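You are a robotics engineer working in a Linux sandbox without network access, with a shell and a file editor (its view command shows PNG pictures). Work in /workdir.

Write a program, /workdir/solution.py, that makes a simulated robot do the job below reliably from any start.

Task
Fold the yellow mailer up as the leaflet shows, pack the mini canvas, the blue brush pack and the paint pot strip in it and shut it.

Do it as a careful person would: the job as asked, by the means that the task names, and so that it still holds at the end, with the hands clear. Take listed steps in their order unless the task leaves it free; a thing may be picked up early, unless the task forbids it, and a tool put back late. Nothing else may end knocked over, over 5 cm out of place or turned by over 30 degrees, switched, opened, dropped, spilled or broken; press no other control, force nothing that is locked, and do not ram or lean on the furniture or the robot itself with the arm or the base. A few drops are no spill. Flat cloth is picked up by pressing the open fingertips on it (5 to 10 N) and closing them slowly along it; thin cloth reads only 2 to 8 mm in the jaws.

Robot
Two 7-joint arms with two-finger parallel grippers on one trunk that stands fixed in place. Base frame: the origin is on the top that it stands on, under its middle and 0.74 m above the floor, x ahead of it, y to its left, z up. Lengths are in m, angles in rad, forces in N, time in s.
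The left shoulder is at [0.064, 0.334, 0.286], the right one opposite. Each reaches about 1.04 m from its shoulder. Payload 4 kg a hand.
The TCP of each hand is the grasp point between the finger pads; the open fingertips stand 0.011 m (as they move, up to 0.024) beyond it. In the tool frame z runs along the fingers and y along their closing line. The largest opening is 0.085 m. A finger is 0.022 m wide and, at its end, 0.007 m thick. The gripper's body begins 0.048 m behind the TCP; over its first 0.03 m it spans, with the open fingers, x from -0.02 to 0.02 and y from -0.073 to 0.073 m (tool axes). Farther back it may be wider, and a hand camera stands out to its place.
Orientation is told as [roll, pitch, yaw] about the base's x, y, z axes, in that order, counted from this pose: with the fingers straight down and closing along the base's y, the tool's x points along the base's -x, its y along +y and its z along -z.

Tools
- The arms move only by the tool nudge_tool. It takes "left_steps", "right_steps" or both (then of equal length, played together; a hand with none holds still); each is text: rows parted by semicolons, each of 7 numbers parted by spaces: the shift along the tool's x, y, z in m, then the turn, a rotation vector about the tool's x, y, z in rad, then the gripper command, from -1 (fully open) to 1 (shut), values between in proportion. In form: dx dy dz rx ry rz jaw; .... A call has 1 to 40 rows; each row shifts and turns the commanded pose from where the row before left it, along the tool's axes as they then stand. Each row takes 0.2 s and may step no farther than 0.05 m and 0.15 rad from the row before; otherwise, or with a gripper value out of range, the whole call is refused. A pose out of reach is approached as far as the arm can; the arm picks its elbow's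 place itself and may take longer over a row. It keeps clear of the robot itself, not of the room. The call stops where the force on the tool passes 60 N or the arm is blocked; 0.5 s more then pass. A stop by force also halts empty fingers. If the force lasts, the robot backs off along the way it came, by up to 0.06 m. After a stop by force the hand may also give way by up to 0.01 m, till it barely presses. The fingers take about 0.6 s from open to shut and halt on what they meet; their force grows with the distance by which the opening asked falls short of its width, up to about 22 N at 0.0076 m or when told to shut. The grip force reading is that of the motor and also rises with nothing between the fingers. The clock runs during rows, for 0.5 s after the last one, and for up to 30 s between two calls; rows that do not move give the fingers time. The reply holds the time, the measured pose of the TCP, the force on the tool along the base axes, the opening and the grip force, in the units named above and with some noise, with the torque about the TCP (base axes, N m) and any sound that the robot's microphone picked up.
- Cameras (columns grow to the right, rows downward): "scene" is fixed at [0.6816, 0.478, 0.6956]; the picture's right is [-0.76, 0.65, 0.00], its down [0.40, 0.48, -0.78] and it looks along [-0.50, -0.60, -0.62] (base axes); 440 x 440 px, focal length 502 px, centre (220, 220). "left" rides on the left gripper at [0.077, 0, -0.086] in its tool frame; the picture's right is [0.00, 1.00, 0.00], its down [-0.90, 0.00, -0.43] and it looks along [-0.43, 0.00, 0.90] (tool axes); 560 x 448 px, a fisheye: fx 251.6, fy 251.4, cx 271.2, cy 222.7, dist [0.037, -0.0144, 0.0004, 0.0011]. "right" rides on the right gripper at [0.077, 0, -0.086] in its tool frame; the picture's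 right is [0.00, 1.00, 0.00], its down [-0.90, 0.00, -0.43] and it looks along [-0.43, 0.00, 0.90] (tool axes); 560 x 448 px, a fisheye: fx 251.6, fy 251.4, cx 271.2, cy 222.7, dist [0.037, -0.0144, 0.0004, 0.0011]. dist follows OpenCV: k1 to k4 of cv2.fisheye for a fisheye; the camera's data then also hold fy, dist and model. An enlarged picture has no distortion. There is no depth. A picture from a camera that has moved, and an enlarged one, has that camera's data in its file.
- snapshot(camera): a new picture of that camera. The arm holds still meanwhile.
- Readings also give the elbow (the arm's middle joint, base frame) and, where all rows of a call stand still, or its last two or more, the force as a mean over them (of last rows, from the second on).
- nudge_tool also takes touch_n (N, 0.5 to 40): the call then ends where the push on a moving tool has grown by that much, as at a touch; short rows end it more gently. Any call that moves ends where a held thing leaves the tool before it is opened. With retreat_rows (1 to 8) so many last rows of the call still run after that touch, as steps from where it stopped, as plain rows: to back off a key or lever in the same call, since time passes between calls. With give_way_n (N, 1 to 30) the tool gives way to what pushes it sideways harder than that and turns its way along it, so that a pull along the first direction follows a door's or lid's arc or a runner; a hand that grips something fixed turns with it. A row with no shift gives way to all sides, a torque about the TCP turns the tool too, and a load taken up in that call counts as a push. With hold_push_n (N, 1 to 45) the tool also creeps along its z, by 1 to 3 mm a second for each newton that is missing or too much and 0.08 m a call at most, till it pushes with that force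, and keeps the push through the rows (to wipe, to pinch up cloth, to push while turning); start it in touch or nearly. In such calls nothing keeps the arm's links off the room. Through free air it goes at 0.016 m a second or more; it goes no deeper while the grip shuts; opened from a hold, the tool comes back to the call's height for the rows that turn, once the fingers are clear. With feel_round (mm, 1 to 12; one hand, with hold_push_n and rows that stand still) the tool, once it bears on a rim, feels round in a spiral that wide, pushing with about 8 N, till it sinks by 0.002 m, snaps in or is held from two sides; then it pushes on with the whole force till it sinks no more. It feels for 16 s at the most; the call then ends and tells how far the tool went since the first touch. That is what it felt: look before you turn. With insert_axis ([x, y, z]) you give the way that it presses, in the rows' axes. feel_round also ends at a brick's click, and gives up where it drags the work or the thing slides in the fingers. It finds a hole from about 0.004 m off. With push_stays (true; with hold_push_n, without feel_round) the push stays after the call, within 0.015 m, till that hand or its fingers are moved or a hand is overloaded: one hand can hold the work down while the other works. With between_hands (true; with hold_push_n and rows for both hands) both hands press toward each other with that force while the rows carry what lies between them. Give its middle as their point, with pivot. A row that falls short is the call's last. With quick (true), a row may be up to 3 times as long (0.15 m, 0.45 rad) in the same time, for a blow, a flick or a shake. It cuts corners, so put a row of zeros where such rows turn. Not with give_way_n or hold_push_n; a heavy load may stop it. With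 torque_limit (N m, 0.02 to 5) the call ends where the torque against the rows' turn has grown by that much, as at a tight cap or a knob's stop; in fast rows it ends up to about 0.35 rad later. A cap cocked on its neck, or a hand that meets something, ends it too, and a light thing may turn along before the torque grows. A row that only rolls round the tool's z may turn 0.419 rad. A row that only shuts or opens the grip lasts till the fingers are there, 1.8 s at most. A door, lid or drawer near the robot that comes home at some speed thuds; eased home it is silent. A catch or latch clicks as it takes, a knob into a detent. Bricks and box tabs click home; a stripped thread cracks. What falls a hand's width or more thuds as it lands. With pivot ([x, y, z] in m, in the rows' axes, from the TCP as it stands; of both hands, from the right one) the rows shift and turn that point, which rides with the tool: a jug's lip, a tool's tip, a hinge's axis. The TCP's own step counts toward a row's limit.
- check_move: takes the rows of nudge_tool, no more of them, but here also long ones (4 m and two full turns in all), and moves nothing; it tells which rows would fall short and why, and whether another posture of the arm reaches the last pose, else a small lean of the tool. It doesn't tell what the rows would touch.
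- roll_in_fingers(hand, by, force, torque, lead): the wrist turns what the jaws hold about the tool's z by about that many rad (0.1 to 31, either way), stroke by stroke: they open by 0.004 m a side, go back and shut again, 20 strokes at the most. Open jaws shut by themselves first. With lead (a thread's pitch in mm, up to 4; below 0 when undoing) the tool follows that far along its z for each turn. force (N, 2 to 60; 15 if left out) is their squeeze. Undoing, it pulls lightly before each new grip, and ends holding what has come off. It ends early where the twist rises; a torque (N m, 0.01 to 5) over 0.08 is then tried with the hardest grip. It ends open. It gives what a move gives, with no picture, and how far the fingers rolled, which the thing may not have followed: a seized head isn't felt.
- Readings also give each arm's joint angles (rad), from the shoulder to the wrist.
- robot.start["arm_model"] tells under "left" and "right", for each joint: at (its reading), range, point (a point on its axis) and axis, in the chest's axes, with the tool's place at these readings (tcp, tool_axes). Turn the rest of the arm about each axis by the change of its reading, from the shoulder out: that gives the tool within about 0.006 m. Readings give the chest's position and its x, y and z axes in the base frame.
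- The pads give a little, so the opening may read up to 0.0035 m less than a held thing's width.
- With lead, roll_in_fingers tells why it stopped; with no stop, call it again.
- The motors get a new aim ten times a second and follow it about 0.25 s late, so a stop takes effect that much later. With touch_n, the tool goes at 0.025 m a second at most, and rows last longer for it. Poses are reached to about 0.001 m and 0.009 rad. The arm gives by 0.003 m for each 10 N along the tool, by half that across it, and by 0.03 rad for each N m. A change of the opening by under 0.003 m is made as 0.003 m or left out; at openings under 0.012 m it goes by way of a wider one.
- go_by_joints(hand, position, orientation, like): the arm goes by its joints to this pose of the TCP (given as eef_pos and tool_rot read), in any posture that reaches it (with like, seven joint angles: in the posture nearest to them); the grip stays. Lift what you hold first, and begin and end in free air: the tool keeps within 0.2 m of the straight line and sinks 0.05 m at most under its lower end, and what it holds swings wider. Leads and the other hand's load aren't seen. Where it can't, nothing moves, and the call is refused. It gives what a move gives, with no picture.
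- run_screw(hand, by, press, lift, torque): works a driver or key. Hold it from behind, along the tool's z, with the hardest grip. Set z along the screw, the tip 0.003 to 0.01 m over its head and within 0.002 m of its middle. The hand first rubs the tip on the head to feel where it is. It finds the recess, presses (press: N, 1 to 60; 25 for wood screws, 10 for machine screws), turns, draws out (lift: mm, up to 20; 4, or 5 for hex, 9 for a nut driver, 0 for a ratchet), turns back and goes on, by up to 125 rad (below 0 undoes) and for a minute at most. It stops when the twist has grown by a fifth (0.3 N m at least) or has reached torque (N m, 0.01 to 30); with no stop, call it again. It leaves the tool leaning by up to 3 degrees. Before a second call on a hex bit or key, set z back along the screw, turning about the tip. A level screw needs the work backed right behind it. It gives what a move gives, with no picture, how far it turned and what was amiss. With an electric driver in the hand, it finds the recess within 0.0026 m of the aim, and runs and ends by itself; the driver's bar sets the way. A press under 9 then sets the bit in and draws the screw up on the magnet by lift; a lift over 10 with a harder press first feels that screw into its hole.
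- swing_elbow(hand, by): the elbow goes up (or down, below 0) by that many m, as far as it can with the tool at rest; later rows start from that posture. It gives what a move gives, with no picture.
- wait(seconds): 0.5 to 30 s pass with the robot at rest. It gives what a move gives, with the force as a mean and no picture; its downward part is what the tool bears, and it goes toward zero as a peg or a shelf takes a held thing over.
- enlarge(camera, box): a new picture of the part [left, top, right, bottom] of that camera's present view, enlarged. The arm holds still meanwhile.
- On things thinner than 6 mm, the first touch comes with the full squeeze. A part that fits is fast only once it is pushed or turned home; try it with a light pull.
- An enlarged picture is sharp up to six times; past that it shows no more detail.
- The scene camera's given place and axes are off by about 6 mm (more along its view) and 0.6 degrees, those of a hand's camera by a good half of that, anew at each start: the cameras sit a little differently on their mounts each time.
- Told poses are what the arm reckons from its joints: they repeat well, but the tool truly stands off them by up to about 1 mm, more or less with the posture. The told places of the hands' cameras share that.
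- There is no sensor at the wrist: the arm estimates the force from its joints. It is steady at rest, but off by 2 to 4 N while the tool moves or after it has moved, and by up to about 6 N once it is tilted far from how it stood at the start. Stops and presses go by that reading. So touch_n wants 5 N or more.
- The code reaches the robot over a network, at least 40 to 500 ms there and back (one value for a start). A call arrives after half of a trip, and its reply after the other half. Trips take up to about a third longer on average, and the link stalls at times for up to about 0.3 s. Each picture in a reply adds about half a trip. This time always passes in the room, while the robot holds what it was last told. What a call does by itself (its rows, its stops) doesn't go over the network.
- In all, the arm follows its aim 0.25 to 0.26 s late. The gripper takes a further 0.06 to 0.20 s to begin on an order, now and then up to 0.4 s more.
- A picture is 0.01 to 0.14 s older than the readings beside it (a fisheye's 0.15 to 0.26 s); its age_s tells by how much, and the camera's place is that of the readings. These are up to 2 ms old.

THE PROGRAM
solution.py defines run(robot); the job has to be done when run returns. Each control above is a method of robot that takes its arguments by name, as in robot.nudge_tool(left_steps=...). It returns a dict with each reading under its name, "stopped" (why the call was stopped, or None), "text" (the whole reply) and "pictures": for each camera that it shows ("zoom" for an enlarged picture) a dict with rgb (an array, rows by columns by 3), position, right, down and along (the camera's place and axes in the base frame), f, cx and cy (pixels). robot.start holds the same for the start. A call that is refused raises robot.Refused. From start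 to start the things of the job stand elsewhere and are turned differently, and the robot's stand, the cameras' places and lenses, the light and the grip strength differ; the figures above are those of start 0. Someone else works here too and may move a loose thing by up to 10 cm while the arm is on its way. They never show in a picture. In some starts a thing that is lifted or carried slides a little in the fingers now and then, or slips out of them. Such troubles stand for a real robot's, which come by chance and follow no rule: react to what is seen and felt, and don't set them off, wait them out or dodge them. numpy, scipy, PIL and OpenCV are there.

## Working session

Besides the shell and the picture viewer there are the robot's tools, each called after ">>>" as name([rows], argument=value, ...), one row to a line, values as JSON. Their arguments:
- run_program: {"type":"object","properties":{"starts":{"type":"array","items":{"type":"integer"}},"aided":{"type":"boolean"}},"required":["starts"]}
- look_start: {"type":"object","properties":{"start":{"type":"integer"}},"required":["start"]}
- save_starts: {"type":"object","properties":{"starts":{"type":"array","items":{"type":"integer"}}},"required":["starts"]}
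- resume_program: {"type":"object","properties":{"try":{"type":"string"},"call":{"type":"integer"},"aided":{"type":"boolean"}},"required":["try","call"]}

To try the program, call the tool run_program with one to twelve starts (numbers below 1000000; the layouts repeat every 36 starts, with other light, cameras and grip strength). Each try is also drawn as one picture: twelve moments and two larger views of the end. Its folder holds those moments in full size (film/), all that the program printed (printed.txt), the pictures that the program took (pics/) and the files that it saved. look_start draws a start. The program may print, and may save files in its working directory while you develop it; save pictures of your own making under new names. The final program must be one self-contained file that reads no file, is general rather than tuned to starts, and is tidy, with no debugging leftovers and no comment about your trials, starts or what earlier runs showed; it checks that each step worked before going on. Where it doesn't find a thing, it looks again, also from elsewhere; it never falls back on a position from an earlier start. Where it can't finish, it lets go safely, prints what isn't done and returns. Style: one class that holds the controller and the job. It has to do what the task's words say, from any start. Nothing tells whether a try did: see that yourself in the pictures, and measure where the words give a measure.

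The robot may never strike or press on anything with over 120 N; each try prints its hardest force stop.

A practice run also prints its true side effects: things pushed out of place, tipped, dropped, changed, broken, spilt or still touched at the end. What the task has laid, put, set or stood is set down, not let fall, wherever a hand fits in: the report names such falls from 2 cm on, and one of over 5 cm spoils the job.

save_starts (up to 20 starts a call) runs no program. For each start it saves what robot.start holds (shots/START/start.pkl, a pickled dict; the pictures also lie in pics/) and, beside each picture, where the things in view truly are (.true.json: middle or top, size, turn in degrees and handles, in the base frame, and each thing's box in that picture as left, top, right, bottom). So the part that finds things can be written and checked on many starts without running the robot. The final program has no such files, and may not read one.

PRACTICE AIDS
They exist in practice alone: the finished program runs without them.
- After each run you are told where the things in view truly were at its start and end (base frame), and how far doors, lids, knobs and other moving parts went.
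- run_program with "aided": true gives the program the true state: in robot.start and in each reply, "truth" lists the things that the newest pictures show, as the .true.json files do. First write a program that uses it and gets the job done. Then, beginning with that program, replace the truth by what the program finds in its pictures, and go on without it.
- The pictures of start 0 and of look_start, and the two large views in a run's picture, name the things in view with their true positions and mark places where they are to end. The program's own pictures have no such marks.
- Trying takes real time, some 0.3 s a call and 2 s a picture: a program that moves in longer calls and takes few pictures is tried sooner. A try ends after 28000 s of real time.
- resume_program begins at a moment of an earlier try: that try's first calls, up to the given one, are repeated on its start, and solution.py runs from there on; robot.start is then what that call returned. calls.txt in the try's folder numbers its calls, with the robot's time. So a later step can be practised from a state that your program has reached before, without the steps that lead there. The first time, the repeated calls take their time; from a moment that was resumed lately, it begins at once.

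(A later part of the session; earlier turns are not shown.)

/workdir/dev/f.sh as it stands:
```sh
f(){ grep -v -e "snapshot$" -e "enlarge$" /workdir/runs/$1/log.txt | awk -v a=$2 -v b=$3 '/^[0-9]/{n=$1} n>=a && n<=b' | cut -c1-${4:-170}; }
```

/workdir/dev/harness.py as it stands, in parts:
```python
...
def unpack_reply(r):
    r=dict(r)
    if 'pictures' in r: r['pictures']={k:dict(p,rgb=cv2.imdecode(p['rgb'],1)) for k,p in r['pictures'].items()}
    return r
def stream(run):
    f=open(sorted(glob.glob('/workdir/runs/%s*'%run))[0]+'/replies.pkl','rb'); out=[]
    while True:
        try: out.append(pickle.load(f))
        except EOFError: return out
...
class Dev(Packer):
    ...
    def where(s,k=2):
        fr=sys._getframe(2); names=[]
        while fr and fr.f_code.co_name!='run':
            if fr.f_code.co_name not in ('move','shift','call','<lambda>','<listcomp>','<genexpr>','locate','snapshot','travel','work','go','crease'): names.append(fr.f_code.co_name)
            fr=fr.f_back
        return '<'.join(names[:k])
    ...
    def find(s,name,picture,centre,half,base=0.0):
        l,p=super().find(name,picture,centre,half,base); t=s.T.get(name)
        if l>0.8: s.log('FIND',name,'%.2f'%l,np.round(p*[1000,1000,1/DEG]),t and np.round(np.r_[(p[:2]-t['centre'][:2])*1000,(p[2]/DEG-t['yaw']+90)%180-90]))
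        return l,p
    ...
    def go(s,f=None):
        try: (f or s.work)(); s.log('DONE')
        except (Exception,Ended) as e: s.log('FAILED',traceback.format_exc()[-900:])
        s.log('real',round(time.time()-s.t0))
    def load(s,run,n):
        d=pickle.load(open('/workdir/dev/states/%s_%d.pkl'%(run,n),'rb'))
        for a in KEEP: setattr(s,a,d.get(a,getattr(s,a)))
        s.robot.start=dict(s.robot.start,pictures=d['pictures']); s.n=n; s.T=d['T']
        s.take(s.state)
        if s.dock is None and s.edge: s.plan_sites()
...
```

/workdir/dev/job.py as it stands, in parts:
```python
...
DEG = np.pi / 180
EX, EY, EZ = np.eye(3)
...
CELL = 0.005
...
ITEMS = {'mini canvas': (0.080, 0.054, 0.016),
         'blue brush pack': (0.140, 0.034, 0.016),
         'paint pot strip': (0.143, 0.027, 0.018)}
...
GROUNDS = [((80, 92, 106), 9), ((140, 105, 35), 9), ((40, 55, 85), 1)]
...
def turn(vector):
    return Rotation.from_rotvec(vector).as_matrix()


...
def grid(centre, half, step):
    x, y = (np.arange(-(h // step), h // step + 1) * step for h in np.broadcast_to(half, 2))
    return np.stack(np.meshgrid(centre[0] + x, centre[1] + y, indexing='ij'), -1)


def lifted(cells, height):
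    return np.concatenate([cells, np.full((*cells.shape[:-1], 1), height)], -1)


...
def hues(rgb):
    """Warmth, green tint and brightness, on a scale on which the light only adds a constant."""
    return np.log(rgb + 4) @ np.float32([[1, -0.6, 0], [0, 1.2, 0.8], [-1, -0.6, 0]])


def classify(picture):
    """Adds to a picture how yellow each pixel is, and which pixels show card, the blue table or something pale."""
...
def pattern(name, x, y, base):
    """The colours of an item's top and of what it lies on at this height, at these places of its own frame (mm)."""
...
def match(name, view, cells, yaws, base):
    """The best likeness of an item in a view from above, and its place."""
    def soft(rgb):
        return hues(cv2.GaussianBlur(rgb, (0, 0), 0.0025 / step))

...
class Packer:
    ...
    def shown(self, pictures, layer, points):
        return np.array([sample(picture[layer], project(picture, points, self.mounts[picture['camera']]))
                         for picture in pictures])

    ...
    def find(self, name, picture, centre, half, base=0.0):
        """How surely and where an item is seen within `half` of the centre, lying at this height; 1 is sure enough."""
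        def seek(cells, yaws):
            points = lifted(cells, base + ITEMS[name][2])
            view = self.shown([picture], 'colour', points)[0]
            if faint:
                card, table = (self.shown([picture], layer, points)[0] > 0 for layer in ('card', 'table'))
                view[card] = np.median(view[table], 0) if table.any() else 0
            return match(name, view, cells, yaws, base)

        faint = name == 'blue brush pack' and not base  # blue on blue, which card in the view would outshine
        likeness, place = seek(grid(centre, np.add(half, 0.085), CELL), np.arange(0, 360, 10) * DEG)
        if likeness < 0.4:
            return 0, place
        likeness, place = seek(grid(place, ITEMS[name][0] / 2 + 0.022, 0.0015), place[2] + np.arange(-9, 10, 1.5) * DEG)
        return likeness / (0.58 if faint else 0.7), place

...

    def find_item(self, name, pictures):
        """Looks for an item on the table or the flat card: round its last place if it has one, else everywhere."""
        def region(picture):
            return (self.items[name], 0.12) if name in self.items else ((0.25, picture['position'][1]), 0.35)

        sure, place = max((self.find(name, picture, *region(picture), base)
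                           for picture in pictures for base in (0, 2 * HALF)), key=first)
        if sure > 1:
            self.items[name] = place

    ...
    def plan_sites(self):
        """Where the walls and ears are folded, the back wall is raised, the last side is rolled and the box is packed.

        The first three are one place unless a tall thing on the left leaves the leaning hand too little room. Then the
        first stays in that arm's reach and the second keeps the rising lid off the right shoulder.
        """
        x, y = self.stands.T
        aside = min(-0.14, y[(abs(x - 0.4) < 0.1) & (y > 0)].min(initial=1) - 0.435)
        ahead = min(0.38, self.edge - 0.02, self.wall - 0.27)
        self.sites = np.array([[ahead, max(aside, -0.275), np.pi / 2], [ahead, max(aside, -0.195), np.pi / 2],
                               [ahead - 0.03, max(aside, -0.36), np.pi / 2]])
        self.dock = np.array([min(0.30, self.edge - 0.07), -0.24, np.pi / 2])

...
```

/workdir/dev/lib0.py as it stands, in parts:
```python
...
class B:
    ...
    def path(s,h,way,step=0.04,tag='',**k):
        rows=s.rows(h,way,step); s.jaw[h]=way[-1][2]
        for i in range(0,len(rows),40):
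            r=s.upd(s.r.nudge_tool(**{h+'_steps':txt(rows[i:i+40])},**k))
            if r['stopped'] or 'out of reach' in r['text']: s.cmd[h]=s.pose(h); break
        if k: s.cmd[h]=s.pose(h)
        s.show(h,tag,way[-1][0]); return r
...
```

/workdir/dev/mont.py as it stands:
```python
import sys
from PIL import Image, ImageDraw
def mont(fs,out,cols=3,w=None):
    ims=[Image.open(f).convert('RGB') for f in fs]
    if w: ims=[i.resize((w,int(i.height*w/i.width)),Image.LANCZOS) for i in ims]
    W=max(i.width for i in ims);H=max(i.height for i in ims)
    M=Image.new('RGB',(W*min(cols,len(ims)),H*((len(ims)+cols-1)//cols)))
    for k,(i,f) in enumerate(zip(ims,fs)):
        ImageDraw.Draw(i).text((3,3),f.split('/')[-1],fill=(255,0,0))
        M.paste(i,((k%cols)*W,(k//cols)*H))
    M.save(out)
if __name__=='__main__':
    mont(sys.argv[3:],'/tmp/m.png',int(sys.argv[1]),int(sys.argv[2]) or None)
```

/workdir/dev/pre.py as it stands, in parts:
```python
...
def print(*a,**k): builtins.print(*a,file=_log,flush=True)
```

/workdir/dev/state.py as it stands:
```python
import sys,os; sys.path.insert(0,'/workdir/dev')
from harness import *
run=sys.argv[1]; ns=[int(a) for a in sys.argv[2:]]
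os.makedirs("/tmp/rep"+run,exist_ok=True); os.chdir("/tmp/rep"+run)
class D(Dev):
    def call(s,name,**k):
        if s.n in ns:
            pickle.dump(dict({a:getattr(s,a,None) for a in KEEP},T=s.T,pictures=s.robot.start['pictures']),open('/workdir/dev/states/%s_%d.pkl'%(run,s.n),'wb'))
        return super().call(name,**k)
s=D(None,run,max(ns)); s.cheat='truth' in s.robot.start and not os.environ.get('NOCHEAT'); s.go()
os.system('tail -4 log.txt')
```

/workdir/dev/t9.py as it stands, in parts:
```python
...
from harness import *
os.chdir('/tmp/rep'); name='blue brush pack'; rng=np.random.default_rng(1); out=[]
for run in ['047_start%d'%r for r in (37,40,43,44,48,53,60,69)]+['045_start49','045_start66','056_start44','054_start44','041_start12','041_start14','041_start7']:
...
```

```bash
cd /workdir; . dev/f.sh; f 068_start185 414 445 190; echo; f 068_start194 330 338 190; echo; f 068_start204 360 392 170; f 068_start204 488 497 190
```

```text
414 815 hover<park L tip[758 -51 309] e[1 0 1] F[1 1 1] w85.0
415 815 reaches<choose check_move ['every row is in reach']
CHOSE left [0.12  0.615 0.026] ((0, 0, 0),) n 24 top 0.32
416 822 pick<pack L tip[852 179 101] e[0 0 0] F[-1 1 0] w64.1
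FIND blue brush pack 1.50 [122. 615.  90.] [ 1. -1.  0.]
FIND blue brush pack 0.92 [122. 616.  90.] [1. 0. 0.]
418 824 pick<pack L tip[851 177 30] e[-2 0 -1] F[2 3 1] w64.1
419 826 pick<pack L tip[852 177 8] e[-1 0 0] F[0 2 2] w64.1
420 827 grip<pick L tip[853 177 3] e[0 0 0] F[0 1 2] w33.1
421 828 pick<pack L tip[852 177 23] e[-1 -1 0] F[1 2 -1] w33.1 brush[122 615 29 90 0]
FIT put_in<pack 233 [1.2 1.1 0.3] rwt 92/88 riw 88/92
425 838 put_in<pack L tip[326 -17 326] e[56 -7 160] F[1 3 2] w0.0 STOP stopped in row 35 (left hand): the held thing left the tool; the commanded pose is now the measured one ['heard: thud']
426 840 put_in<pack L tip[269 -9 46] e[-1 1 0] F[3 0 2] w0.0
FIT put_in<pack 276 [1.2 1.3 0.2] rwt 92/88 riw 88/92
430 843 rise<hover L tip[270 -10 297] e[0 0 1] F[1 2 0] w0.0
431 848 hover<park L tip[757 -52 309] e[1 0 0] F[-1 1 2] w85.0
432 851 hover<search_item R tip[0 -39 309] e[0 1 0] F[-1 -1 0] w85.0
FIT search_item<pick<pack 417 [0.8 0.1 0.2] rwt 92/88 riw 88/92
437 856 hover<park R tip[-283 -48 308] e[0 -1 -1] F[1 2 1] w85.0
438 858 hover<views L tip[858 99 308] e[0 1 -1] F[1 2 2] w85.0
440 863 hover<views L tip[407 -61 306] e[0 -1 -3] F[1 2 1] w85.0
441 865 unwind<hover go_by_joints left [-0.1 0.1 -0.7 1.7 0.1 1.3 -0.6] -> [0.3 0.1 -0.2 1.7 0. 1.3 -0.5]
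443 869 hover<park L tip[757 -51 309] e[0 0 0] F[1 1 1] w85.0
444 871 hover<views R tip[-383 104 308] e[0 1 -1] F[1 3 0] w85.0
445 873 unwind<hover go_by_joints right [-0.7 0. 0.4 1.8 -0. 1.3 1.2] -> [-1. 0. 0.2 1.8 -0. 1.3 1.1]

330 721 slide<bring R tip[1 -64 40] e[1 1 -1] F[1 -2 0] w39.9 ['hardest press of base, trunk or arm so far: 45 N']
331 722 rise<slide R tip[0 -65 177] e[0 0 0] F[3 0 -1] w39.9 ['hardest press of base, trunk or arm so far: 45 N']
FIT slide<bring<pack 293 [ 0.6 -0.9 -0.1] 
335 728 hover<park L tip[759 -49 308] e[0 0 0] F[0 1 1] w85.0 ['hardest press of base, trunk or arm so far: 45 N']
336 729 rise<hover R tip[0 -65 296] e[0 0 -1] F[1 -1 0] w39.9 ['hardest press of base, trunk or arm so far: 45 N']
337 734 hover<park R tip[-282 -51 310] e[-1 -1 1] F[2 -2 0] w85.0 ['hardest press of base, trunk or arm so far: 45 N']
338 734 reaches<choose check_move ['every row is in reach']
CHOSE right [ 0.522 -0.444  0.023] ((0, 0, 0),) n 27 top 0.32

362 736 put_in<pack R tip[-2 0 94] e[-2 2 0] F[1 1 -1] w54.0 canvas[300 -242 99 0 0]
363 738 set_down<put_in R tip[-2 0 18] e[-2 1 0] F[-1 1 2] w54.0 canvas[300 -242 23 0 0]
364 740 set_down<put_in R tip[-2 0 6] e[-2 1 6] F[-1 2 2] w54.0 STOP stopped in row 5 (right hand): the force on the tool changed by as much as was asked; the commanded p
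365 741 grip<set_down R tip[-2 -1 8] e[0 0 0] F[0 2 1] w62.7
366 742 rise<set_down R tip[-2 -2 132] e[0 -1 0] F[0 0 0] w62.7
FIND mini canvas 1.35 [ 300. -241.   -2.] [-0. -0. -2.]
368 744 rise<hover R tip[-2 -1 302] e[0 0 0] F[0 0 0] w62.7
369 748 hover<park R tip[-281 -51 309] e[-1 1 0] F[0 0 -1] w84.9
370 751 unwind<hover go_by_joints right [0.1 0.1 0.7 1.7 -0.1 1.3 0.7] -> [-0.7 0.1 -0.1 1.7 0. 1.3 0.6]
371 751 reaches<choose check_move ['every row is in reach']
CHOSE right [ 0.282 -0.505  0.026] ((3.141592653589793, 0, 0),) n 10 top 0.32
372 755 pick<pack R tip[-264 16 101] e[1 0 -1] F[0 1 -1] w63.9
FIND blue brush pack 1.08 [ 235. -463.  316.] [-45.  43.   1.]
FIND blue brush pack 0.90 [ 280. -509.  134.] [ 0. -3. -0.]
374 758 rise<hover R tip[-265 17 301] e[0 1 -1] F[-1 0 0] w63.9
375 760 hover<park R tip[-279 -53 309] e[0 0 0] F[-1 1 1] w84.9
376 760 reaches<choose check_move ['every row is in reach']
CHOSE right [ 0.239 -0.467  0.028] ((3.141592653589793, -15, 0),) n 10 top 0.32
377 764 pick<pack R tip[-226 62 102] e[-1 0 -1] F[-2 -1 1] w63.9
FIND blue brush pack 1.06 [ 237. -463.  313.] [-43.  43.  -2.]
379 766 pick<pack R tip[-226 60 31] e[-1 0 -1] F[-1 1 2] w63.9
380 768 pick<pack R tip[-226 59 10] e[-1 0 -1] F[-2 1 2] w63.9
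381 770 grip<pick R tip[-225 60 5] e[-1 0 -1] F[-2 1 2] w33.3
382 771 pick<pack R tip[-226 60 25] e[-2 -1 0] F[-2 0 -1] w33.3 brush[278 -508 28 133 1]
383 771 reaches<choose check_move ['every row is in reach']
CHOSE right [ 0.244 -0.609  0.32 ] (array([ 0.24  , -0.605 ,  2.3562]),) n 7 top 0.32
384 777 put_aside<pack R tip[-367 56 47] e[-1 0 0] F[-1 -1 0] w33.3 brush[282 -648 50 135 0]
385 778 set_down<put_aside R tip[-367 55 17] e[-1 -1 -1] F[-1 0 2] w33.3 brush[283 -648 20 135 0]
386 780 set_down<put_aside R tip[-367 55 5] e[-2 -1 5] F[-2 2 2] w33.3 STOP stopped in row 5 (right hand): the force on the tool changed by as much as was asked; the comm
387 781 grip<set_down R tip[-368 54 9] e[0 0 0] F[-2 1 1] w59.1
388 782 rise<set_down R tip[-368 55 131] e[0 0 0] F[-1 1 1] w59.1
389 784 rise<hover R tip[-368 54 302] e[0 -1 0] F[-2 2 0] w59.1
390 787 hover<park R tip[-280 -52 308] e[0 0 -1] F[0 1 0] w85.0
391 787 reaches<choose check_move ['every row is in reach']
CHOSE right [ 0.24  -0.605  0.026] ((3.141592653589793, 0, 0),) n 10 top 0.32
392 791 pick<pack R tip[-365 57 102] e[1 0 0] F[-1 1 -1] w63.9
FIND blue brush pack 1.46 [ 282. -649.  136.] [-1.  0.  0.]
FIND blue brush pack 0.92 [ 283. -650.  134.] [ 0. -1. -0.]
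491 968 approach<hold_rim L tip[109 -9 82] e[0 1 -1] F[-1 0 2] w60.3 box(294, -237, 90, 0)
492 971 press<hold_rim L tip[107 -10 74] e[-1 0 -9] F[3 1 16] w61.2 box(294, -238, 90, 0)
493 974 crease_tuck<shut R tip[-25 130 195] e[0 -9 37] F[-3 -1 3] w3.3 STOP stopped in row 8 (left hand): the held thing left the tool; the commanded pose is now the measured one tf=83 l=-39
494 975 crease_tuck<shut R tip[-25 145 164] e[0 2 1] F[-5 2 3] w3.3 tf=112 l=-54
495 978 crease_tuck<shut wait
496 980 crease_tuck<shut R tip[-25 112 215] e[0 1 -1] F[-4 2 2] w3.3 tf=57 l=-29 bw=89
497 981 grip<crease_tuck R tip[-25 111 217] e[0 0 -1] F[-2 1 1] w39.9
```

```bash
cd /workdir; for d in runs/06[0-8]*; do l=$(grep -m1 "hardest press" $d/log.txt | cut -c1-260); [ -n "$l" ] && echo "$d $l"; done; grep -h "leant" runs/06*/log.txt | cut -c1-250; cat > dev/pic.py <<'E'
import sys; sys.path.insert(0,'/workdir/dev')
from harness import *
from PIL import Image
st=stream(sys.argv[1]); ims=[]
for n in sys.argv[2:]:
    r=unpack_reply(st[int(n)][1]); ims+=[p['rgb'] for p in r['pictures'].values()]
H=max(i.shape[0] for i in ims)
Image.fromarray(np.hstack([np.pad(i,((0,H-i.shape[0]),(0,0),(0,0))) for i in ims])).save('/tmp/m.png')
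E
python dev/pic.py 068_start204 373 378
```

```text
runs/065_start173 311 565 pick<pack L tip[461 300 91] e[2 8 53] F[-1 0 0] w85.0 STOP stopped in row 3 (left hand): the arm was blocked (forearm on something outside); the commanded pose is now th ['the left forearm leant on something, up to 98 N', 'hardest press of base, trunk 
runs/068_start194 310 672 approach<roll_side L tip[267 -7 66] e[-2 -7 7] F[1 0 2] w83.1 ['the left wrist leant on something, up to 45 N', 'hardest press of base, trunk or arm so far: 45 N']
311 565 pick<pack L tip[461 300 91] e[2 8 53] F[-1 0 0] w85.0 STOP stopped in row 3 (left hand): the arm was blocked (forearm on something outside); the commanded pose is now th ['the left forearm leant on something, up to 98 N', 'hardest press of ba
310 672 approach<roll_side L tip[267 -7 66] e[-2 -7 7] F[1 0 2] w83.1 ['the left wrist leant on something, up to 45 N', 'hardest press of base, trunk or arm so far: 45 N']
311 681 roll_side<lock_side L tip[101 0 27] e[-4 0 1] F[-5 -2 4] w9.6 ['the left wrist leant on something, up to 45 N', 'hardest press of base, trunk or arm so far: 45 N'] riw=106 row=90 rwt=74 rbe=90 box(374, -150, 82, 0)
```

View /tmp/m.png

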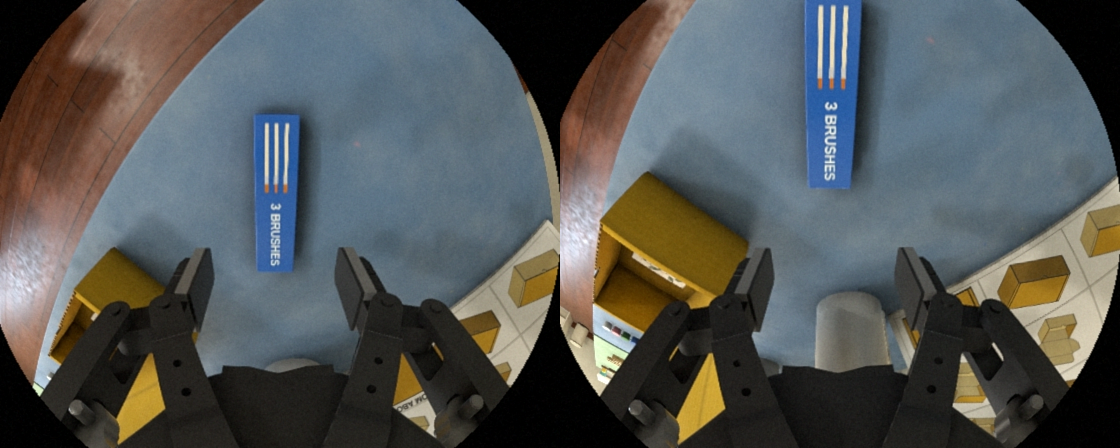

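```bash
cd /workdir; . dev/f.sh; f 068_start194 296 318 210; NOCHEAT=1 JOB=v68 python dev/state.py 068_start204 372 >/dev/null; cat > /tmp/b.py <<'E'
import sys,os; sys.path.insert(0,'/workdir/dev'); os.chdir('/tmp')
from harness import *
from PIL import Image
s=Dev(None,'068_start204',0); s.load('068_start204',372)
st=stream('068_start204'); ims=[]
m0=job.match
def m(name,view,cells,yaws,base):
    r=m0(name,view,cells,yaws,base); print(r,base); ims.append(cv2.resize(np.uint8(np.clip(view,0,255)),(300,300))); return r
job.match=m
for n in (373,378):
    pic=classify(dict(unpack_reply(st[n][1])['pictures']['right'],camera='right'))
    s.find('blue brush pack',pic,np.array([0.282,-0.505]),0.12,0)
    s.find('blue brush pack',pic,np.array([0.282,-0.505]),0.12,0.003)
Image.fromarray(np.vstack([np.hstack(ims[:4]),np.hstack((ims[4:]+[ims[0]*0]*4)[:4])])).save('/tmp/m.png')
E
python /tmp/b.py
```

```text
296 646 grip<roll_side R tip[-103 1 27] e[2 1 0] F[5 -1 0] w9.3
297 648 grip<roll_side R tip[-101 2 27] e[4 2 0] F[2 -3 1] w16.5 liw=108 rbe=85 box(374, -151, 82, 0)
298 650 lock_side<fold_tray R tip[-100 1 9] e[0 1 -1] F[1 -2 0] w15.9
299 652 press<lock_side R tip[-99 0 7] e[1 0 -3] F[1 -1 20] w15.9 liw=104 box(374, -152, 82, 0)
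300 655 lock_side<fold_tray R tip[-101 -1 7] e[0 -1 9] F[-1 -1 6] w9.6 liw=111 box(374, -151, 82, 0)
301 658 lock_side<fold_tray R tip[-98 -1 5] e[2 -1 8] F[1 2 26] w15.9 ['heard: click, click'] liw=95 lwt=85
302 661 press<lock_side R tip[-98 -1 5] e[2 -1 8] F[1 3 27] w15.9
303 662 grip<fold_tray L tip[103 18 54] e[-2 -3 10] F[0 1 3] w30.0 liw=92 lwt=88
304 664 rise<fold_tray L tip[106 20 225] e[2 -1 8] F[0 1 3] w30.0 fw=88 bw=86
305 667 approach<roll_side L tip[269 0 232] e[-1 0 1] F[0 0 2] w83.1 liw=90 lwt=90
306 668 raise_elbow<approach swing_elbow left [-0.5 0.4 -0.6 2. -0.7 1. 0.5] -> [-0.4 0.4 -0.4 2. -0.7 1. 0.5] ['left hand out of reach, approached as far as the arm can: row 1']
FIT approach<roll_side<lock_side 191 [-0.1 -0.2  0.4] rbe 88/85
310 672 approach<roll_side L tip[267 -7 66] e[-2 -7 7] F[1 0 2] w83.1 ['the left wrist leant on something, up to 45 N', 'hardest press of base, trunk or arm so far: 45 N']
311 681 roll_side<lock_side L tip[101 0 27] e[-4 0 1] F[-5 -2 4] w9.6 ['the left wrist leant on something, up to 45 N', 'hardest press of base, trunk or arm so far: 45 N'] riw=106 row=90 rwt=74 rbe=90 box(374, 
312 682 grip<roll_side L tip[101 0 27] e[-4 0 1] F[-5 -3 5] w9.3 ['hardest press of base, trunk or arm so far: 45 N'] box(374, -150, 83, 0)
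313 683 grip<roll_side L tip[101 0 28] e[-4 0 1] F[0 1 3] w15.9 ['hardest press of base, trunk or arm so far: 45 N'] riw=103 rwt=76
314 685 lock_side<fold_tray L tip[100 1 9] e[0 1 -1] F[1 0 4] w15.9 ['hardest press of base, trunk or arm so far: 45 N']
315 687 press<lock_side L tip[98 0 6] e[-2 0 -4] F[1 2 18] w15.9 ['heard: click, click', 'hardest press of base, trunk or arm so far: 45 N'] riw=93 rwt=86
316 690 press<lock_side L tip[98 0 5] e[-2 0 8] F[4 6 28] w15.9 ['hardest press of base, trunk or arm so far: 45 N'] riw=89 rwt=90
317 692 rise<hover L tip[100 0 297] e[0 0 1] F[0 0 2] w15.9 ['hardest press of base, trunk or arm so far: 45 N'] bw=89
318 694 hover<withdraw L tip[297 33 309] e[-1 -1 0] F[-1 0 1] w85.0 ['hardest press of base, trunk or arm so far: 45 N']
(np.float32(0.5667425), array([ 0.237 , -0.46  ,  5.4105])) 0
(np.float32(0.629489), array([ 0.2355, -0.463 ,  5.4891])) 0
(np.float32(0.46083507), array([ 0.282 , -0.51  ,  2.2689])) 0.003
(np.float32(0.63114905), array([ 0.2805, -0.5085,  2.3475])) 0.003
(np.float32(0.56347144), array([ 0.237 , -0.46  ,  5.4105])) 0
(np.float32(0.61726713), array([ 0.237 , -0.463 ,  5.4629])) 0
(np.float32(0.43361527), array([ 0.377 , -0.42  ,  4.7124])) 0.003
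(np.float32(0.44529536), array([ 0.377 , -0.417 ,  4.6862])) 0.003
```

View /tmp/m.png

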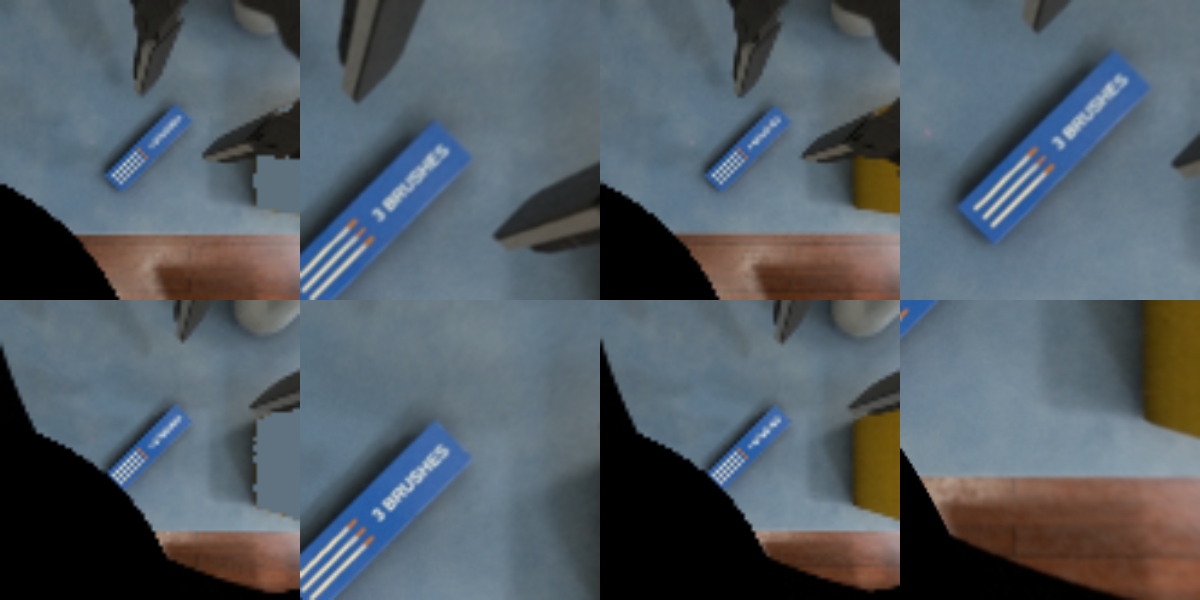

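```bash
cd /workdir; ls runs/068_start194/film; cat dev/maps.py | head -40; python - <<'E'
import sys; sys.path.insert(0,'/workdir/dev')
from harness import *
for run in ['068_start184','068_start185','064_start114','068_start193','068_start194','068_start195','065_start161','064_start129','064_start105']:
    st=stream(run); L=set()
    for e in st[:40]:
        for t in e[1].get('truth',[]):
            if t['name']=='leaflet': L.add((tuple(t['centre']),t['yaw'],tuple(t.get('size',()))))
    ws=[]
    for i,e in enumerate(st):
        r=e[1]
        if 'left_eef_pos' not in r: continue
        ax=Rotation.from_euler('xyz', r['left_tool_rot']).as_matrix() @ np.diag([-1., 1, -1])
        w=np.array(r['left_eef_pos'])-0.31*ax[:,2]
        if w[2]<0.33 and w[0]>0.3: ws.append((w[1],w[0],w[2],i))
    print(run,int(run.split('start')[1])%36,[l for l in L if l[0][1]>0],np.round(sorted(ws)[::-1][:3],3).tolist())
E
python dev/mont.py 2 0 runs/068_start194/film/07*.png runs/068_start194/film/08*.png
```

```text
00_0s.png
01_42s.png
02_67s.png
03_140s.png
04_177s.png
05_256s.png
06_323s.png
07_453s.png
08_561s.png
09_776s.png
10_914s.png
11_1067s.png
import sys,glob; sys.path.insert(0,'/workdir/dev')
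from harness import *
from PIL import Image
class R: 
    start=unpack_reply(stream('063_start78')[0][1]); Refused=KeyError
def packer(f):
    s=Packer(R); d=pickle.load(open(f,'rb'))
    for a in KEEP:
        if d.get(a) is not None: setattr(s,a,d[a])
    return s
if __name__=='__main__':
  tiles=[]
  for f in sorted(glob.glob('/workdir/dev/states/survey_0*.pkl')):
    s=packer(f)
    im=np.zeros((*s.free.shape,3),np.uint8); im[s.free]=(60,80,160); im[s.tall]=(255,255,255); im[s.footprint(rims(s.place,s.angles))]=(200,170,0)
    x,y=s.cells[s.tall].T
    print(f[-15:-4],'edge %.3f'%s.edge,[round(x[abs(y-c)<0.05].min(initial=1),3) for c in (0.1,0,-0.1,-0.2,-0.3,-0.4)])
    im=np.ascontiguousarray(im[::-1,::-1]); cv2.putText(im,f[-6:-4],(5,20),0,0.7,(255,0,0),2); tiles.append(im)
  tiles+=[tiles[0]*0]*(-len(tiles)%4)
  Image.fromarray(np.vstack([np.hstack(tiles[i:i+4]) for i in range(0,len(tiles),4)])).save('/tmp/m.png')
068_start184 4 [((0.5, 0.615, 0.133), -93.0, (0.42, 0.193, 0.265))] [[0.345, 0.416, 0.285, 334.0], [-0.106, 0.34, 0.33, 203.0], [-0.107, 0.339, 0.324, 204.0]]
068_start185 5 [((0.474, 0.593, 0.133), -101.0, (0.42, 0.193, 0.265))] [[0.346, 0.411, 0.286, 345.0], [-0.105, 0.341, 0.328, 213.0], [-0.105, 0.34, 0.323, 214.0]]
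064_start114 6 [((0.394, 0.645, 0.133), -103.0, (0.42, 0.193, 0.265))] [[0.352, 0.348, 0.285, 357.0]]
068_start193 13 [((0.403, 0.598, 0.133), -96.0, (0.42, 0.193, 0.265))] [[0.339, 0.413, 0.284, 362.0], [-0.107, 0.341, 0.329, 228.0], [-0.107, 0.34, 0.323, 229.0]]
068_start194 14 [((0.393, 0.513, 0.133), -84.0, (0.42, 0.193, 0.265))] [[0.338, 0.443, 0.295, 310.0], [0.174, 0.3, 0.329, 371.0], [0.174, 0.301, 0.329, 370.0]]
068_start195 15 [((0.469, 0.588, 0.133), -91.0, (0.42, 0.193, 0.265))] [[0.348, 0.41, 0.287, 353.0], [-0.105, 0.34, 0.329, 220.0], [-0.106, 0.339, 0.323, 221.0]]
065_start161 17 [((0.5, 0.453, 0.133), -92.0, (0.42, 0.193, 0.265))] [[0.299, 0.393, 0.287, 338.0], [-0.157, 0.341, 0.33, 204.0], [-0.158, 0.34, 0.323, 205.0]]
064_start129 21 [((0.411, 0.619, 0.133), -100.0, (0.42, 0.193, 0.265))] [[0.357, 0.328, 0.284, 368.0]]
064_start105 33 [((0.435, 0.295, 0.133), -86.0, (0.42, 0.193, 0.265))] [[0.14, 0.353, 0.287, 312.0], [-0.243, 0.339, 0.329, 151.0], [-0.244, 0.339, 0.323, 152.0]]
```

View /tmp/m.png

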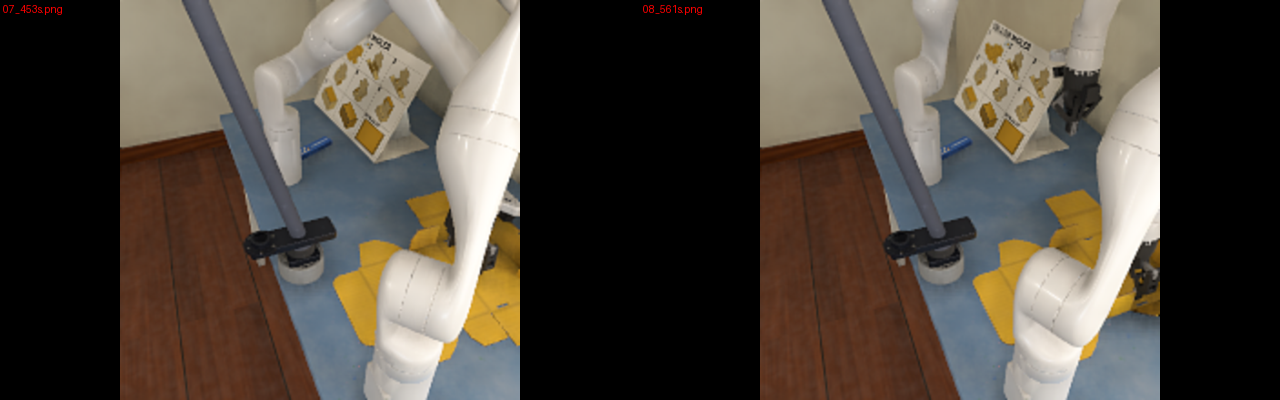

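```bash
cd /workdir; python - <<'E'
s=open('dev/job.py').read()
old=s[s.index("        x, y = self.stands.T"):s.index("        self.dock = np.array(")]
new='''        x, y = self.stands.T
        room = y[(abs(x - 0.4) < 0.1) & (y > 0)].min(initial=1)
        ahead = min(0.38, self.edge - 0.02, self.wall - 0.27)
        self.sites = np.array([[ahead - nearer, np.clip(room - needed, farthest, -0.14), np.pi / 2]
                               for nearer, needed, farthest in ((0, 0.435, -0.275), (0, 0.435, -0.195), (0.03, 0.56, -0.36))])
'''
open('dev/job.py','w').write(s.replace(old,new))
E
cat > dev/bench_make.py <<'E'
# records every find() call of the given runs, with the truth
import sys,os; sys.path.insert(0,'/workdir/dev')
from harness import *
run=sys.argv[1]; os.makedirs('/tmp/rep'+run,exist_ok=True); os.chdir('/tmp/rep'+run)
out=[]; pics={}
class D(Dev):
    def find(s,name,picture,centre,half,base=0.0):
        l,p=super().find(name,picture,centre,half,base); t=s.T.get(name)
        k=id(picture['rgb']); pics[k]=picture
        out.append(dict(n=s.n,name=name,pic=k,centre=np.array(centre),half=half,base=base,mounts=dict(s.mounts),truth=t,old=(l,p),where=s.where(2)))
        return l,p
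s=D(None,run,10000); s.go()
P={k:{a:(cv2.imencode('.png',np.asarray(v,np.uint8))[1] if a=='rgb' else v) for a,v in p.items() if a not in('colour','tone','card','table','pale')} for k,p in pics.items()}
pickle.dump((out,P),open('/workdir/dev/states/finds_%s.pkl'%run,'wb')); print(run,len(out),len(P),s.n)
E
( for r in runs/068*; do echo "v68 $(basename $r)"; done; for r in runs/065*; do echo "v65 $(basename $r)"; done ) | xargs -P2 -L1 bash -c 'OMP_NUM_THREADS=1 JOB=$0 python dev/bench_make.py $1'
```

```text
068_start184 85 20 510
068_start185 98 27 575
068_start187 75 19 463
068_start188 71 17 440
068_start190 71 17 459
068_start191 77 20 478
068_start192 61 16 475
068_start193 85 20 539
068_start194 87 21 504
068_start195 99 23 533
068_start196 85 20 490
068_start204 91 23 524
065_start145 63 17 467
Still running in the background as job /tmp/bash_jobs.1000/3af5fbd36b1d (pid 13104).
```

```bash
cd /workdir; cat > dev/bench.py <<'E'
import sys,os; sys.path.insert(0,'/workdir/dev')
from harness import *
tag=sys.argv[1]; sel=eval('lambda r:'+sys.argv[2]); res=[]
cv2.setNumThreads(1)
class R: start=unpack_reply(stream('068_start184')[0][1]); Refused=KeyError
s=Packer(R); t0=time.time()
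for f in sorted(glob.glob('/workdir/dev/states/finds_*.pkl')):
    out,P=pickle.load(open(f,'rb')); C={}
    for r in out:
        if not r['truth'] or not sel(r): continue
        if r['pic'] not in C: C[r['pic']]=classify(dict(P[r['pic']],rgb=cv2.imdecode(P[r['pic']]['rgb'],1)))
        s.mounts=r['mounts']
        l,p=r['old'] if tag=='old' else s.find(r['name'],C[r['pic']],r['centre'],r['half'],r['base'])
        t=r['truth']; e=np.linalg.norm(p[:2]-t['centre'][:2])*1000; a=abs((p[2]/DEG-t['yaw']+90)%180-90)
        res.append((f[-16:-4],r['n'],r['name'],r['base'],r['where'],l,e,a,t['centre'][2]))
pickle.dump(res,open('/tmp/bench_%s.pkl'%tag,'wb'))
for name in ITEMS:
  for pick in (0,1):
    x=[r for r in res if r[2]==name and ('find_item' not in r[4])==pick]
    if not x: continue
    good=[r for r in x if r[6]<12 and r[7]<10]; bad=[r for r in x if r not in good]
    print(tag,name,'close' if pick else 'far  ','n',len(x),'good>1',sum(r[5]>1 for r in good),'good>.93',sum(r[5]>.93 for r in good),'good',len(good),'med err %.1f'%np.median([r[6] for r in good if r[5]>1]),'bad',[(r[0][-3:],r[1],round(float(r[5]),2),int(r[6])) for r in sorted(bad,key=lambda r:-r[5])[:7] if r[5]>0.9])
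print('time',round(time.time()-t0))
E
python dev/bench.py old True
python - <<'E'
s=open('dev/job.py').read()
old=s[s.index("        def seek(cells, yaws):"):s.index("        faint = name ==")]
new='''        def seek(cells, yaws):
            points = lifted(cv2.resize(cells, None, fx=2, fy=2), base + ITEMS[name][2])
            view = self.shown([picture], 'colour', points)[0]
            if faint:
                card, table = (self.shown([picture], layer, points)[0] > 0 for layer in ('card', 'table'))
                view[card] = np.median(view[table], 0) if table.any() else 0
            return match(name, cv2.resize(view, cells.shape[1::-1], interpolation=cv2.INTER_AREA), cells, yaws, base)

'''
open('dev/job.py','w').write(s.replace(old,new))
E
OMP_NUM_THREADS=1 python dev/bench.py a "'brush' in r['name'] and r['base']==0"; python dev/bench.py old "'brush' in r['name'] and r['base']==0"
```

```text
old mini canvas far   n 512 good>1 168 good>.93 171 good 175 med err 2.5 bad [('193', 78, 1.03, 21), ('170', 28, 0.97, 15), ('195', 74, 0.95, 18), ('204', 75, 0.94, 6), ('188', 84, 0.93, 6), ('195', 55, 0.93, 20), ('195', 97, 0.92, 23)]
old mini canvas close n 110 good>1 67 good>.93 67 good 67 med err 1.2 bad []
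old blue brush pack far   n 536 good>1 95 good>.93 104 good 156 med err 1.9 bad [('170', 34, 1.09, 18), ('179', 28, 1.09, 66), ('171', 28, 1.04, 73), ('179', 58, 1.03, 13), ('188', 84, 1.02, 18), ('188', 33, 1.02, 17), ('188', 54, 1.01, 12)]
old blue brush pack close n 102 good>1 60 good>.93 70 good 96 med err 1.1 bad [('204', 373, 1.08, 62), ('204', 378, 1.06, 60)]
old paint pot strip far   n 512 good>1 127 good>.93 137 good 174 med err 2.6 bad [('185', 29, 1.05, 15), ('175', 28, 0.94, 105), ('194', 86, 0.91, 113)]
old paint pot strip close n 110 good>1 66 good>.93 66 good 66 med err 1.2 bad []
time 9
a blue brush pack far   n 268 good>1 94 good>.93 96 good 107 med err 1.8 bad [('170', 34, 1.09, 18), ('179', 28, 1.09, 66), ('171', 28, 1.04, 73), ('179', 58, 1.03, 13), ('188', 84, 1.02, 18), ('188', 33, 1.02, 17), ('188', 54, 1.01, 12)]
a blue brush pack close n 39 good>1 38 good>.93 38 good 38 med err 1.2 bad [('204', 378, 1.06, 60)]
time 180
old blue brush pack far   n 268 good>1 94 good>.93 96 good 106 med err 1.8 bad [('170', 34, 1.09, 18), ('179', 28, 1.09, 66), ('171', 28, 1.04, 73), ('179', 58, 1.03, 13), ('188', 84, 1.02, 18), ('188', 33, 1.02, 17), ('188', 54, 1.01, 12)]
old blue brush pack close n 39 good>1 37 good>.93 37 good 37 med err 1.1 bad [('204', 373, 1.08, 62), ('204', 378, 1.06, 60)]
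time 6
```

```bash
cd /workdir; python - <<'E'
import pickle,numpy as np
for tag in ('a','old'):
    r=pickle.load(open('/tmp/bench_%s.pkl'%tag,'rb'))
    print(tag,sorted(round(float(x[5]),2) for x in r if 'find_item' not in x[4]))
    print(tag,[(x[0][-3:],x[1],round(float(x[5]),2),int(x[6])) for x in r if 'find_item' not in x[4] and x[5]<1.3])
E
OMP_NUM_THREADS=1 python dev/bench.py a2 "'find_item' not in r['where']"; python dev/bench.py old "'find_item' not in r['where']";python - <<'E'
import pickle,numpy as np
r=pickle.load(open('/tmp/bench_a2.pkl','rb'))
for n in ('canvas','brush','pot'):
  for w in ('pick','look'):
    print(n,w,sorted(round(float(x[5]),2) for x in r if n in x[2] and w in x[4].split('<')[0] and x[6]<12 and abs(x[8]-0.0085-x[3])<0.002)[:12])
E
```

```text
a [1.06, 1.1, 1.1, 1.12, 1.16, 1.17, 1.3, 1.31, 1.36, 1.38, 1.39, 1.41, 1.41, 1.41, 1.42, 1.42, 1.43, 1.43, 1.43, 1.44, 1.44, 1.44, 1.45, 1.45, 1.46, 1.46, 1.47, 1.47, 1.48, 1.48, 1.48, 1.49, 1.5, 1.55, 1.56, 1.56, 1.56, 1.59, 1.59]
a [('145', 323, 1.16, 2), ('170', 39, 1.1, 1), ('171', 39, 1.12, 0), ('188', 316, 1.17, 0), ('191', 332, 1.1, 2), ('204', 378, 1.06, 60)]
old [1.06, 1.08, 1.1, 1.1, 1.12, 1.16, 1.17, 1.3, 1.31, 1.36, 1.38, 1.39, 1.41, 1.41, 1.41, 1.42, 1.42, 1.43, 1.43, 1.43, 1.44, 1.44, 1.45, 1.45, 1.46, 1.46, 1.47, 1.47, 1.48, 1.48, 1.49, 1.49, 1.5, 1.55, 1.56, 1.56, 1.57, 1.59, 1.59]
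old [('145', 323, 1.16, 2), ('170', 39, 1.1, 1), ('171', 39, 1.12, 0), ('188', 316, 1.17, 0), ('191', 332, 1.1, 2), ('204', 373, 1.08, 62), ('204', 378, 1.06, 60)]
a2 mini canvas close n 110 good>1 67 good>.93 67 good 67 med err 1.1 bad []
a2 blue brush pack close n 102 good>1 61 good>.93 71 good 97 med err 1.1 bad [('204', 378, 1.06, 60)]
a2 paint pot strip close n 110 good>1 66 good>.93 66 good 66 med err 1.2 bad []
time 105
old mini canvas close n 110 good>1 67 good>.93 67 good 67 med err 1.2 bad []
old blue brush pack close n 102 good>1 60 good>.93 70 good 96 med err 1.1 bad [('204', 373, 1.08, 62), ('204', 378, 1.06, 60)]
old paint pot strip close n 110 good>1 66 good>.93 66 good 66 med err 1.2 bad []
time 4
canvas pick [1.22, 1.24, 1.28, 1.29, 1.3, 1.31, 1.32, 1.33, 1.33, 1.33, 1.33, 1.33]
canvas look [1.24, 1.34, 1.34, 1.34, 1.35, 1.35, 1.35, 1.35, 1.35, 1.35, 1.35, 1.35]
brush pick [1.1, 1.1, 1.12, 1.16, 1.17, 1.3, 1.31, 1.36, 1.38, 1.39, 1.41, 1.41]
brush look [1.15, 1.22, 1.23, 1.23, 1.23, 1.24, 1.24, 1.24, 1.24, 1.24, 1.25, 1.25]
pot pick [1.05, 1.24, 1.25, 1.26, 1.27, 1.29, 1.29, 1.29, 1.3, 1.31, 1.31, 1.32]
pot look [1.15, 1.15, 1.16, 1.17, 1.17, 1.18, 1.18, 1.18, 1.18, 1.18, 1.18, 1.18]
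```

```bash
cd /workdir; cat > /tmp/c.py <<'E'
import sys,os; sys.path.insert(0,'/workdir/dev')
from harness import *
class R: start=unpack_reply(stream('068_start184')[0][1]); Refused=KeyError
s=Packer(R); V=[]
def m(name,view,cells,yaws,base):
    V.append((view,cells,r['truth'],f[-7:-4],r['n'])); return 0,np.zeros(3)
job.match=m
for f in sorted(glob.glob('/workdir/dev/states/finds_*.pkl')):
    out,P=pickle.load(open(f,'rb'))
    for r in out:
        if not('brush' in r['name'] and r['base']==0 and 'find_item' not in r['where']): continue
        s.mounts=r['mounts']; s.find(r['name'],classify(dict(P[r['pic']],rgb=cv2.imdecode(P[r['pic']]['rgb'],1))),r['centre'],r['half'],0)
pickle.dump(V,open('/tmp/V.pkl','wb'))
E
python /tmp/c.py; cat > /tmp/d.py <<'E'
import sys,os; sys.path.insert(0,'/workdir/dev')
from harness import *
V=pickle.load(open('/tmp/V.pkl','rb')); name='blue brush pack'
def run(dy,blur,margin,W):
  job.GROUNDS[0]=(GROUNDS[0][0],margin); out=[]
  for view,cells,t,f,n in V:
    step=CELL
    soft=lambda rgb: hues(cv2.GaussianBlur(rgb,(0,0),blur/step))*np.float32(W)
    v,own=soft(view),grid((0,0),0.07+0.003+margin/1000,step); S=[]
    for yaw in np.arange(0,360,dy)*DEG:
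        rgb,mask=pattern(name,*(own@turn(EZ*yaw)[:2,:2]*1000).transpose(2,0,1),0)
        sc=cv2.matchTemplate(v,soft(rgb),cv2.TM_CCOEFF_NORMED,mask=np.float32(mask)); sc[~(abs(sc)<=1)]=0; S.append(sc)
    S=np.max(S,0); k=len(own)//2; d=np.linalg.norm(cells[k:-k,k:-k]-t['centre'][:2],axis=-1)
    out.append((round(float(S[d<0.012].max()-S[d>0.03].max()),2),round(float(S[d<0.012].max()),2),f,n))
  print(dy,blur,margin,W,'med',np.median([o[0] for o in out]),sorted(out)[1:6])
run(10,0.0025,9,[1,1,1]); run(10,0.004,9,[1,1,1]); run(10,0.0025,9,[1,1,0.5]); run(10,0.004,9,[1,1,0.4]);run(10,0.004,14,[1,1,1])
E
python /tmp/d.py
```

```text
10 0.0025 9 [1, 1, 1] med 0.12 [(0.01, 0.58, '204', 373), (0.03, 0.57, '194', 379), (0.03, 0.65, '161', 453), (0.04, 0.6, '170', 350), (0.04, 0.62, '204', 398)]
10 0.004 9 [1, 1, 1] med 0.12 [(0.06, 0.68, '204', 398), (0.07, 0.67, '204', 373), (0.07, 0.72, '161', 453), (0.08, 0.59, '171', 39), (0.08, 0.65, '194', 379)]
10 0.0025 9 [1, 1, 0.5] med 0.11 [(0.01, 0.66, '161', 453), (0.02, 0.62, '204', 373), (0.03, 0.61, '194', 379), (0.04, 0.59, '191', 332), (0.04, 0.62, '170', 350)]
10 0.004 9 [1, 1, 0.4] med 0.12 [(0.03, 0.73, '161', 453), (0.04, 0.65, '191', 332), (0.06, 0.65, '171', 39), (0.06, 0.75, '191', 325), (0.07, 0.77, '192', 334)]
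10 0.004 14 [1, 1, 1] med 0.15 [(0.07, 0.75, '161', 453), (0.08, 0.74, '191', 325), (0.1, 0.7, '204', 373), (0.1, 0.71, '204', 398), (0.1, 0.74, '192', 334)]
```

```bash
cd /workdir; sed -i 's|(0, 0), 0.0025 / step))|(0, 0), max(0.0025 / step, 0.85)))|' dev/job.py; grep -n "0.85" dev/job.py; (OMP_NUM_THREADS=1 python dev/bench.py b1 "'brush' in r['name']" & OMP_NUM_THREADS=1 python dev/bench.py b2 "'brush' not in r['name']"; wait)
```

```text
253:        return hues(cv2.GaussianBlur(rgb, (0, 0), max(0.0025 / step, 0.85)))
b1 blue brush pack far   n 536 good>1 95 good>.93 105 good 151 med err 1.9 bad [('170', 34, 1.09, 18), ('179', 28, 1.09, 66), ('171', 28, 1.04, 73), ('179', 58, 1.03, 13), ('188', 84, 1.02, 18), ('188', 33, 1.01, 14), ('188', 54, 1.01, 12)]
b1 blue brush pack close n 102 good>1 61 good>.93 71 good 97 med err 1.1 bad [('204', 378, 1.06, 60)]
time 428
Still running in the background as job /tmp/bash_jobs.1000/4d6a8b770cf2 (pid 13427).
```

```bash
cd /workdir; cat /tmp/bash_jobs.1000/4d6a8b770cf2/stdout | tail -5; awk 'length>125{print FILENAME": "FNR": "length}' dev/job.py; python -m pyflakes dev/job.py 2>&1 | head
```

```text
b2 mini canvas far   n 512 good>1 168 good>.93 171 good 176 med err 2.5 bad [('193', 78, 1.03, 20), ('170', 28, 0.97, 15), ('195', 74, 0.95, 18), ('204', 75, 0.94, 6), ('188', 84, 0.93, 6), ('195', 97, 0.93, 23), ('195', 55, 0.92, 20)]
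b2 mini canvas close n 110 good>1 67 good>.93 67 good 67 med err 1.3 bad []
b2 paint pot strip far   n 512 good>1 128 good>.93 138 good 176 med err 2.6 bad [('185', 29, 1.05, 15), ('175', 28, 0.94, 105), ('194', 86, 0.91, 113)]
b2 paint pot strip close n 110 good>1 66 good>.93 66 good 66 med err 1.2 bad []
time 715
dev/job.py: 673: 132
dev/job.py: 746: 127
dev/job.py: 872: 132
dev/job.py: 932: 130
dev/job.py: 937: 126
dev/job.py: 952: 135
dev/job.py: 1104: 129
dev/job.py: 1192: 126
dev/job.py: 1229: 128
python3.13: No module named pyflakes
```

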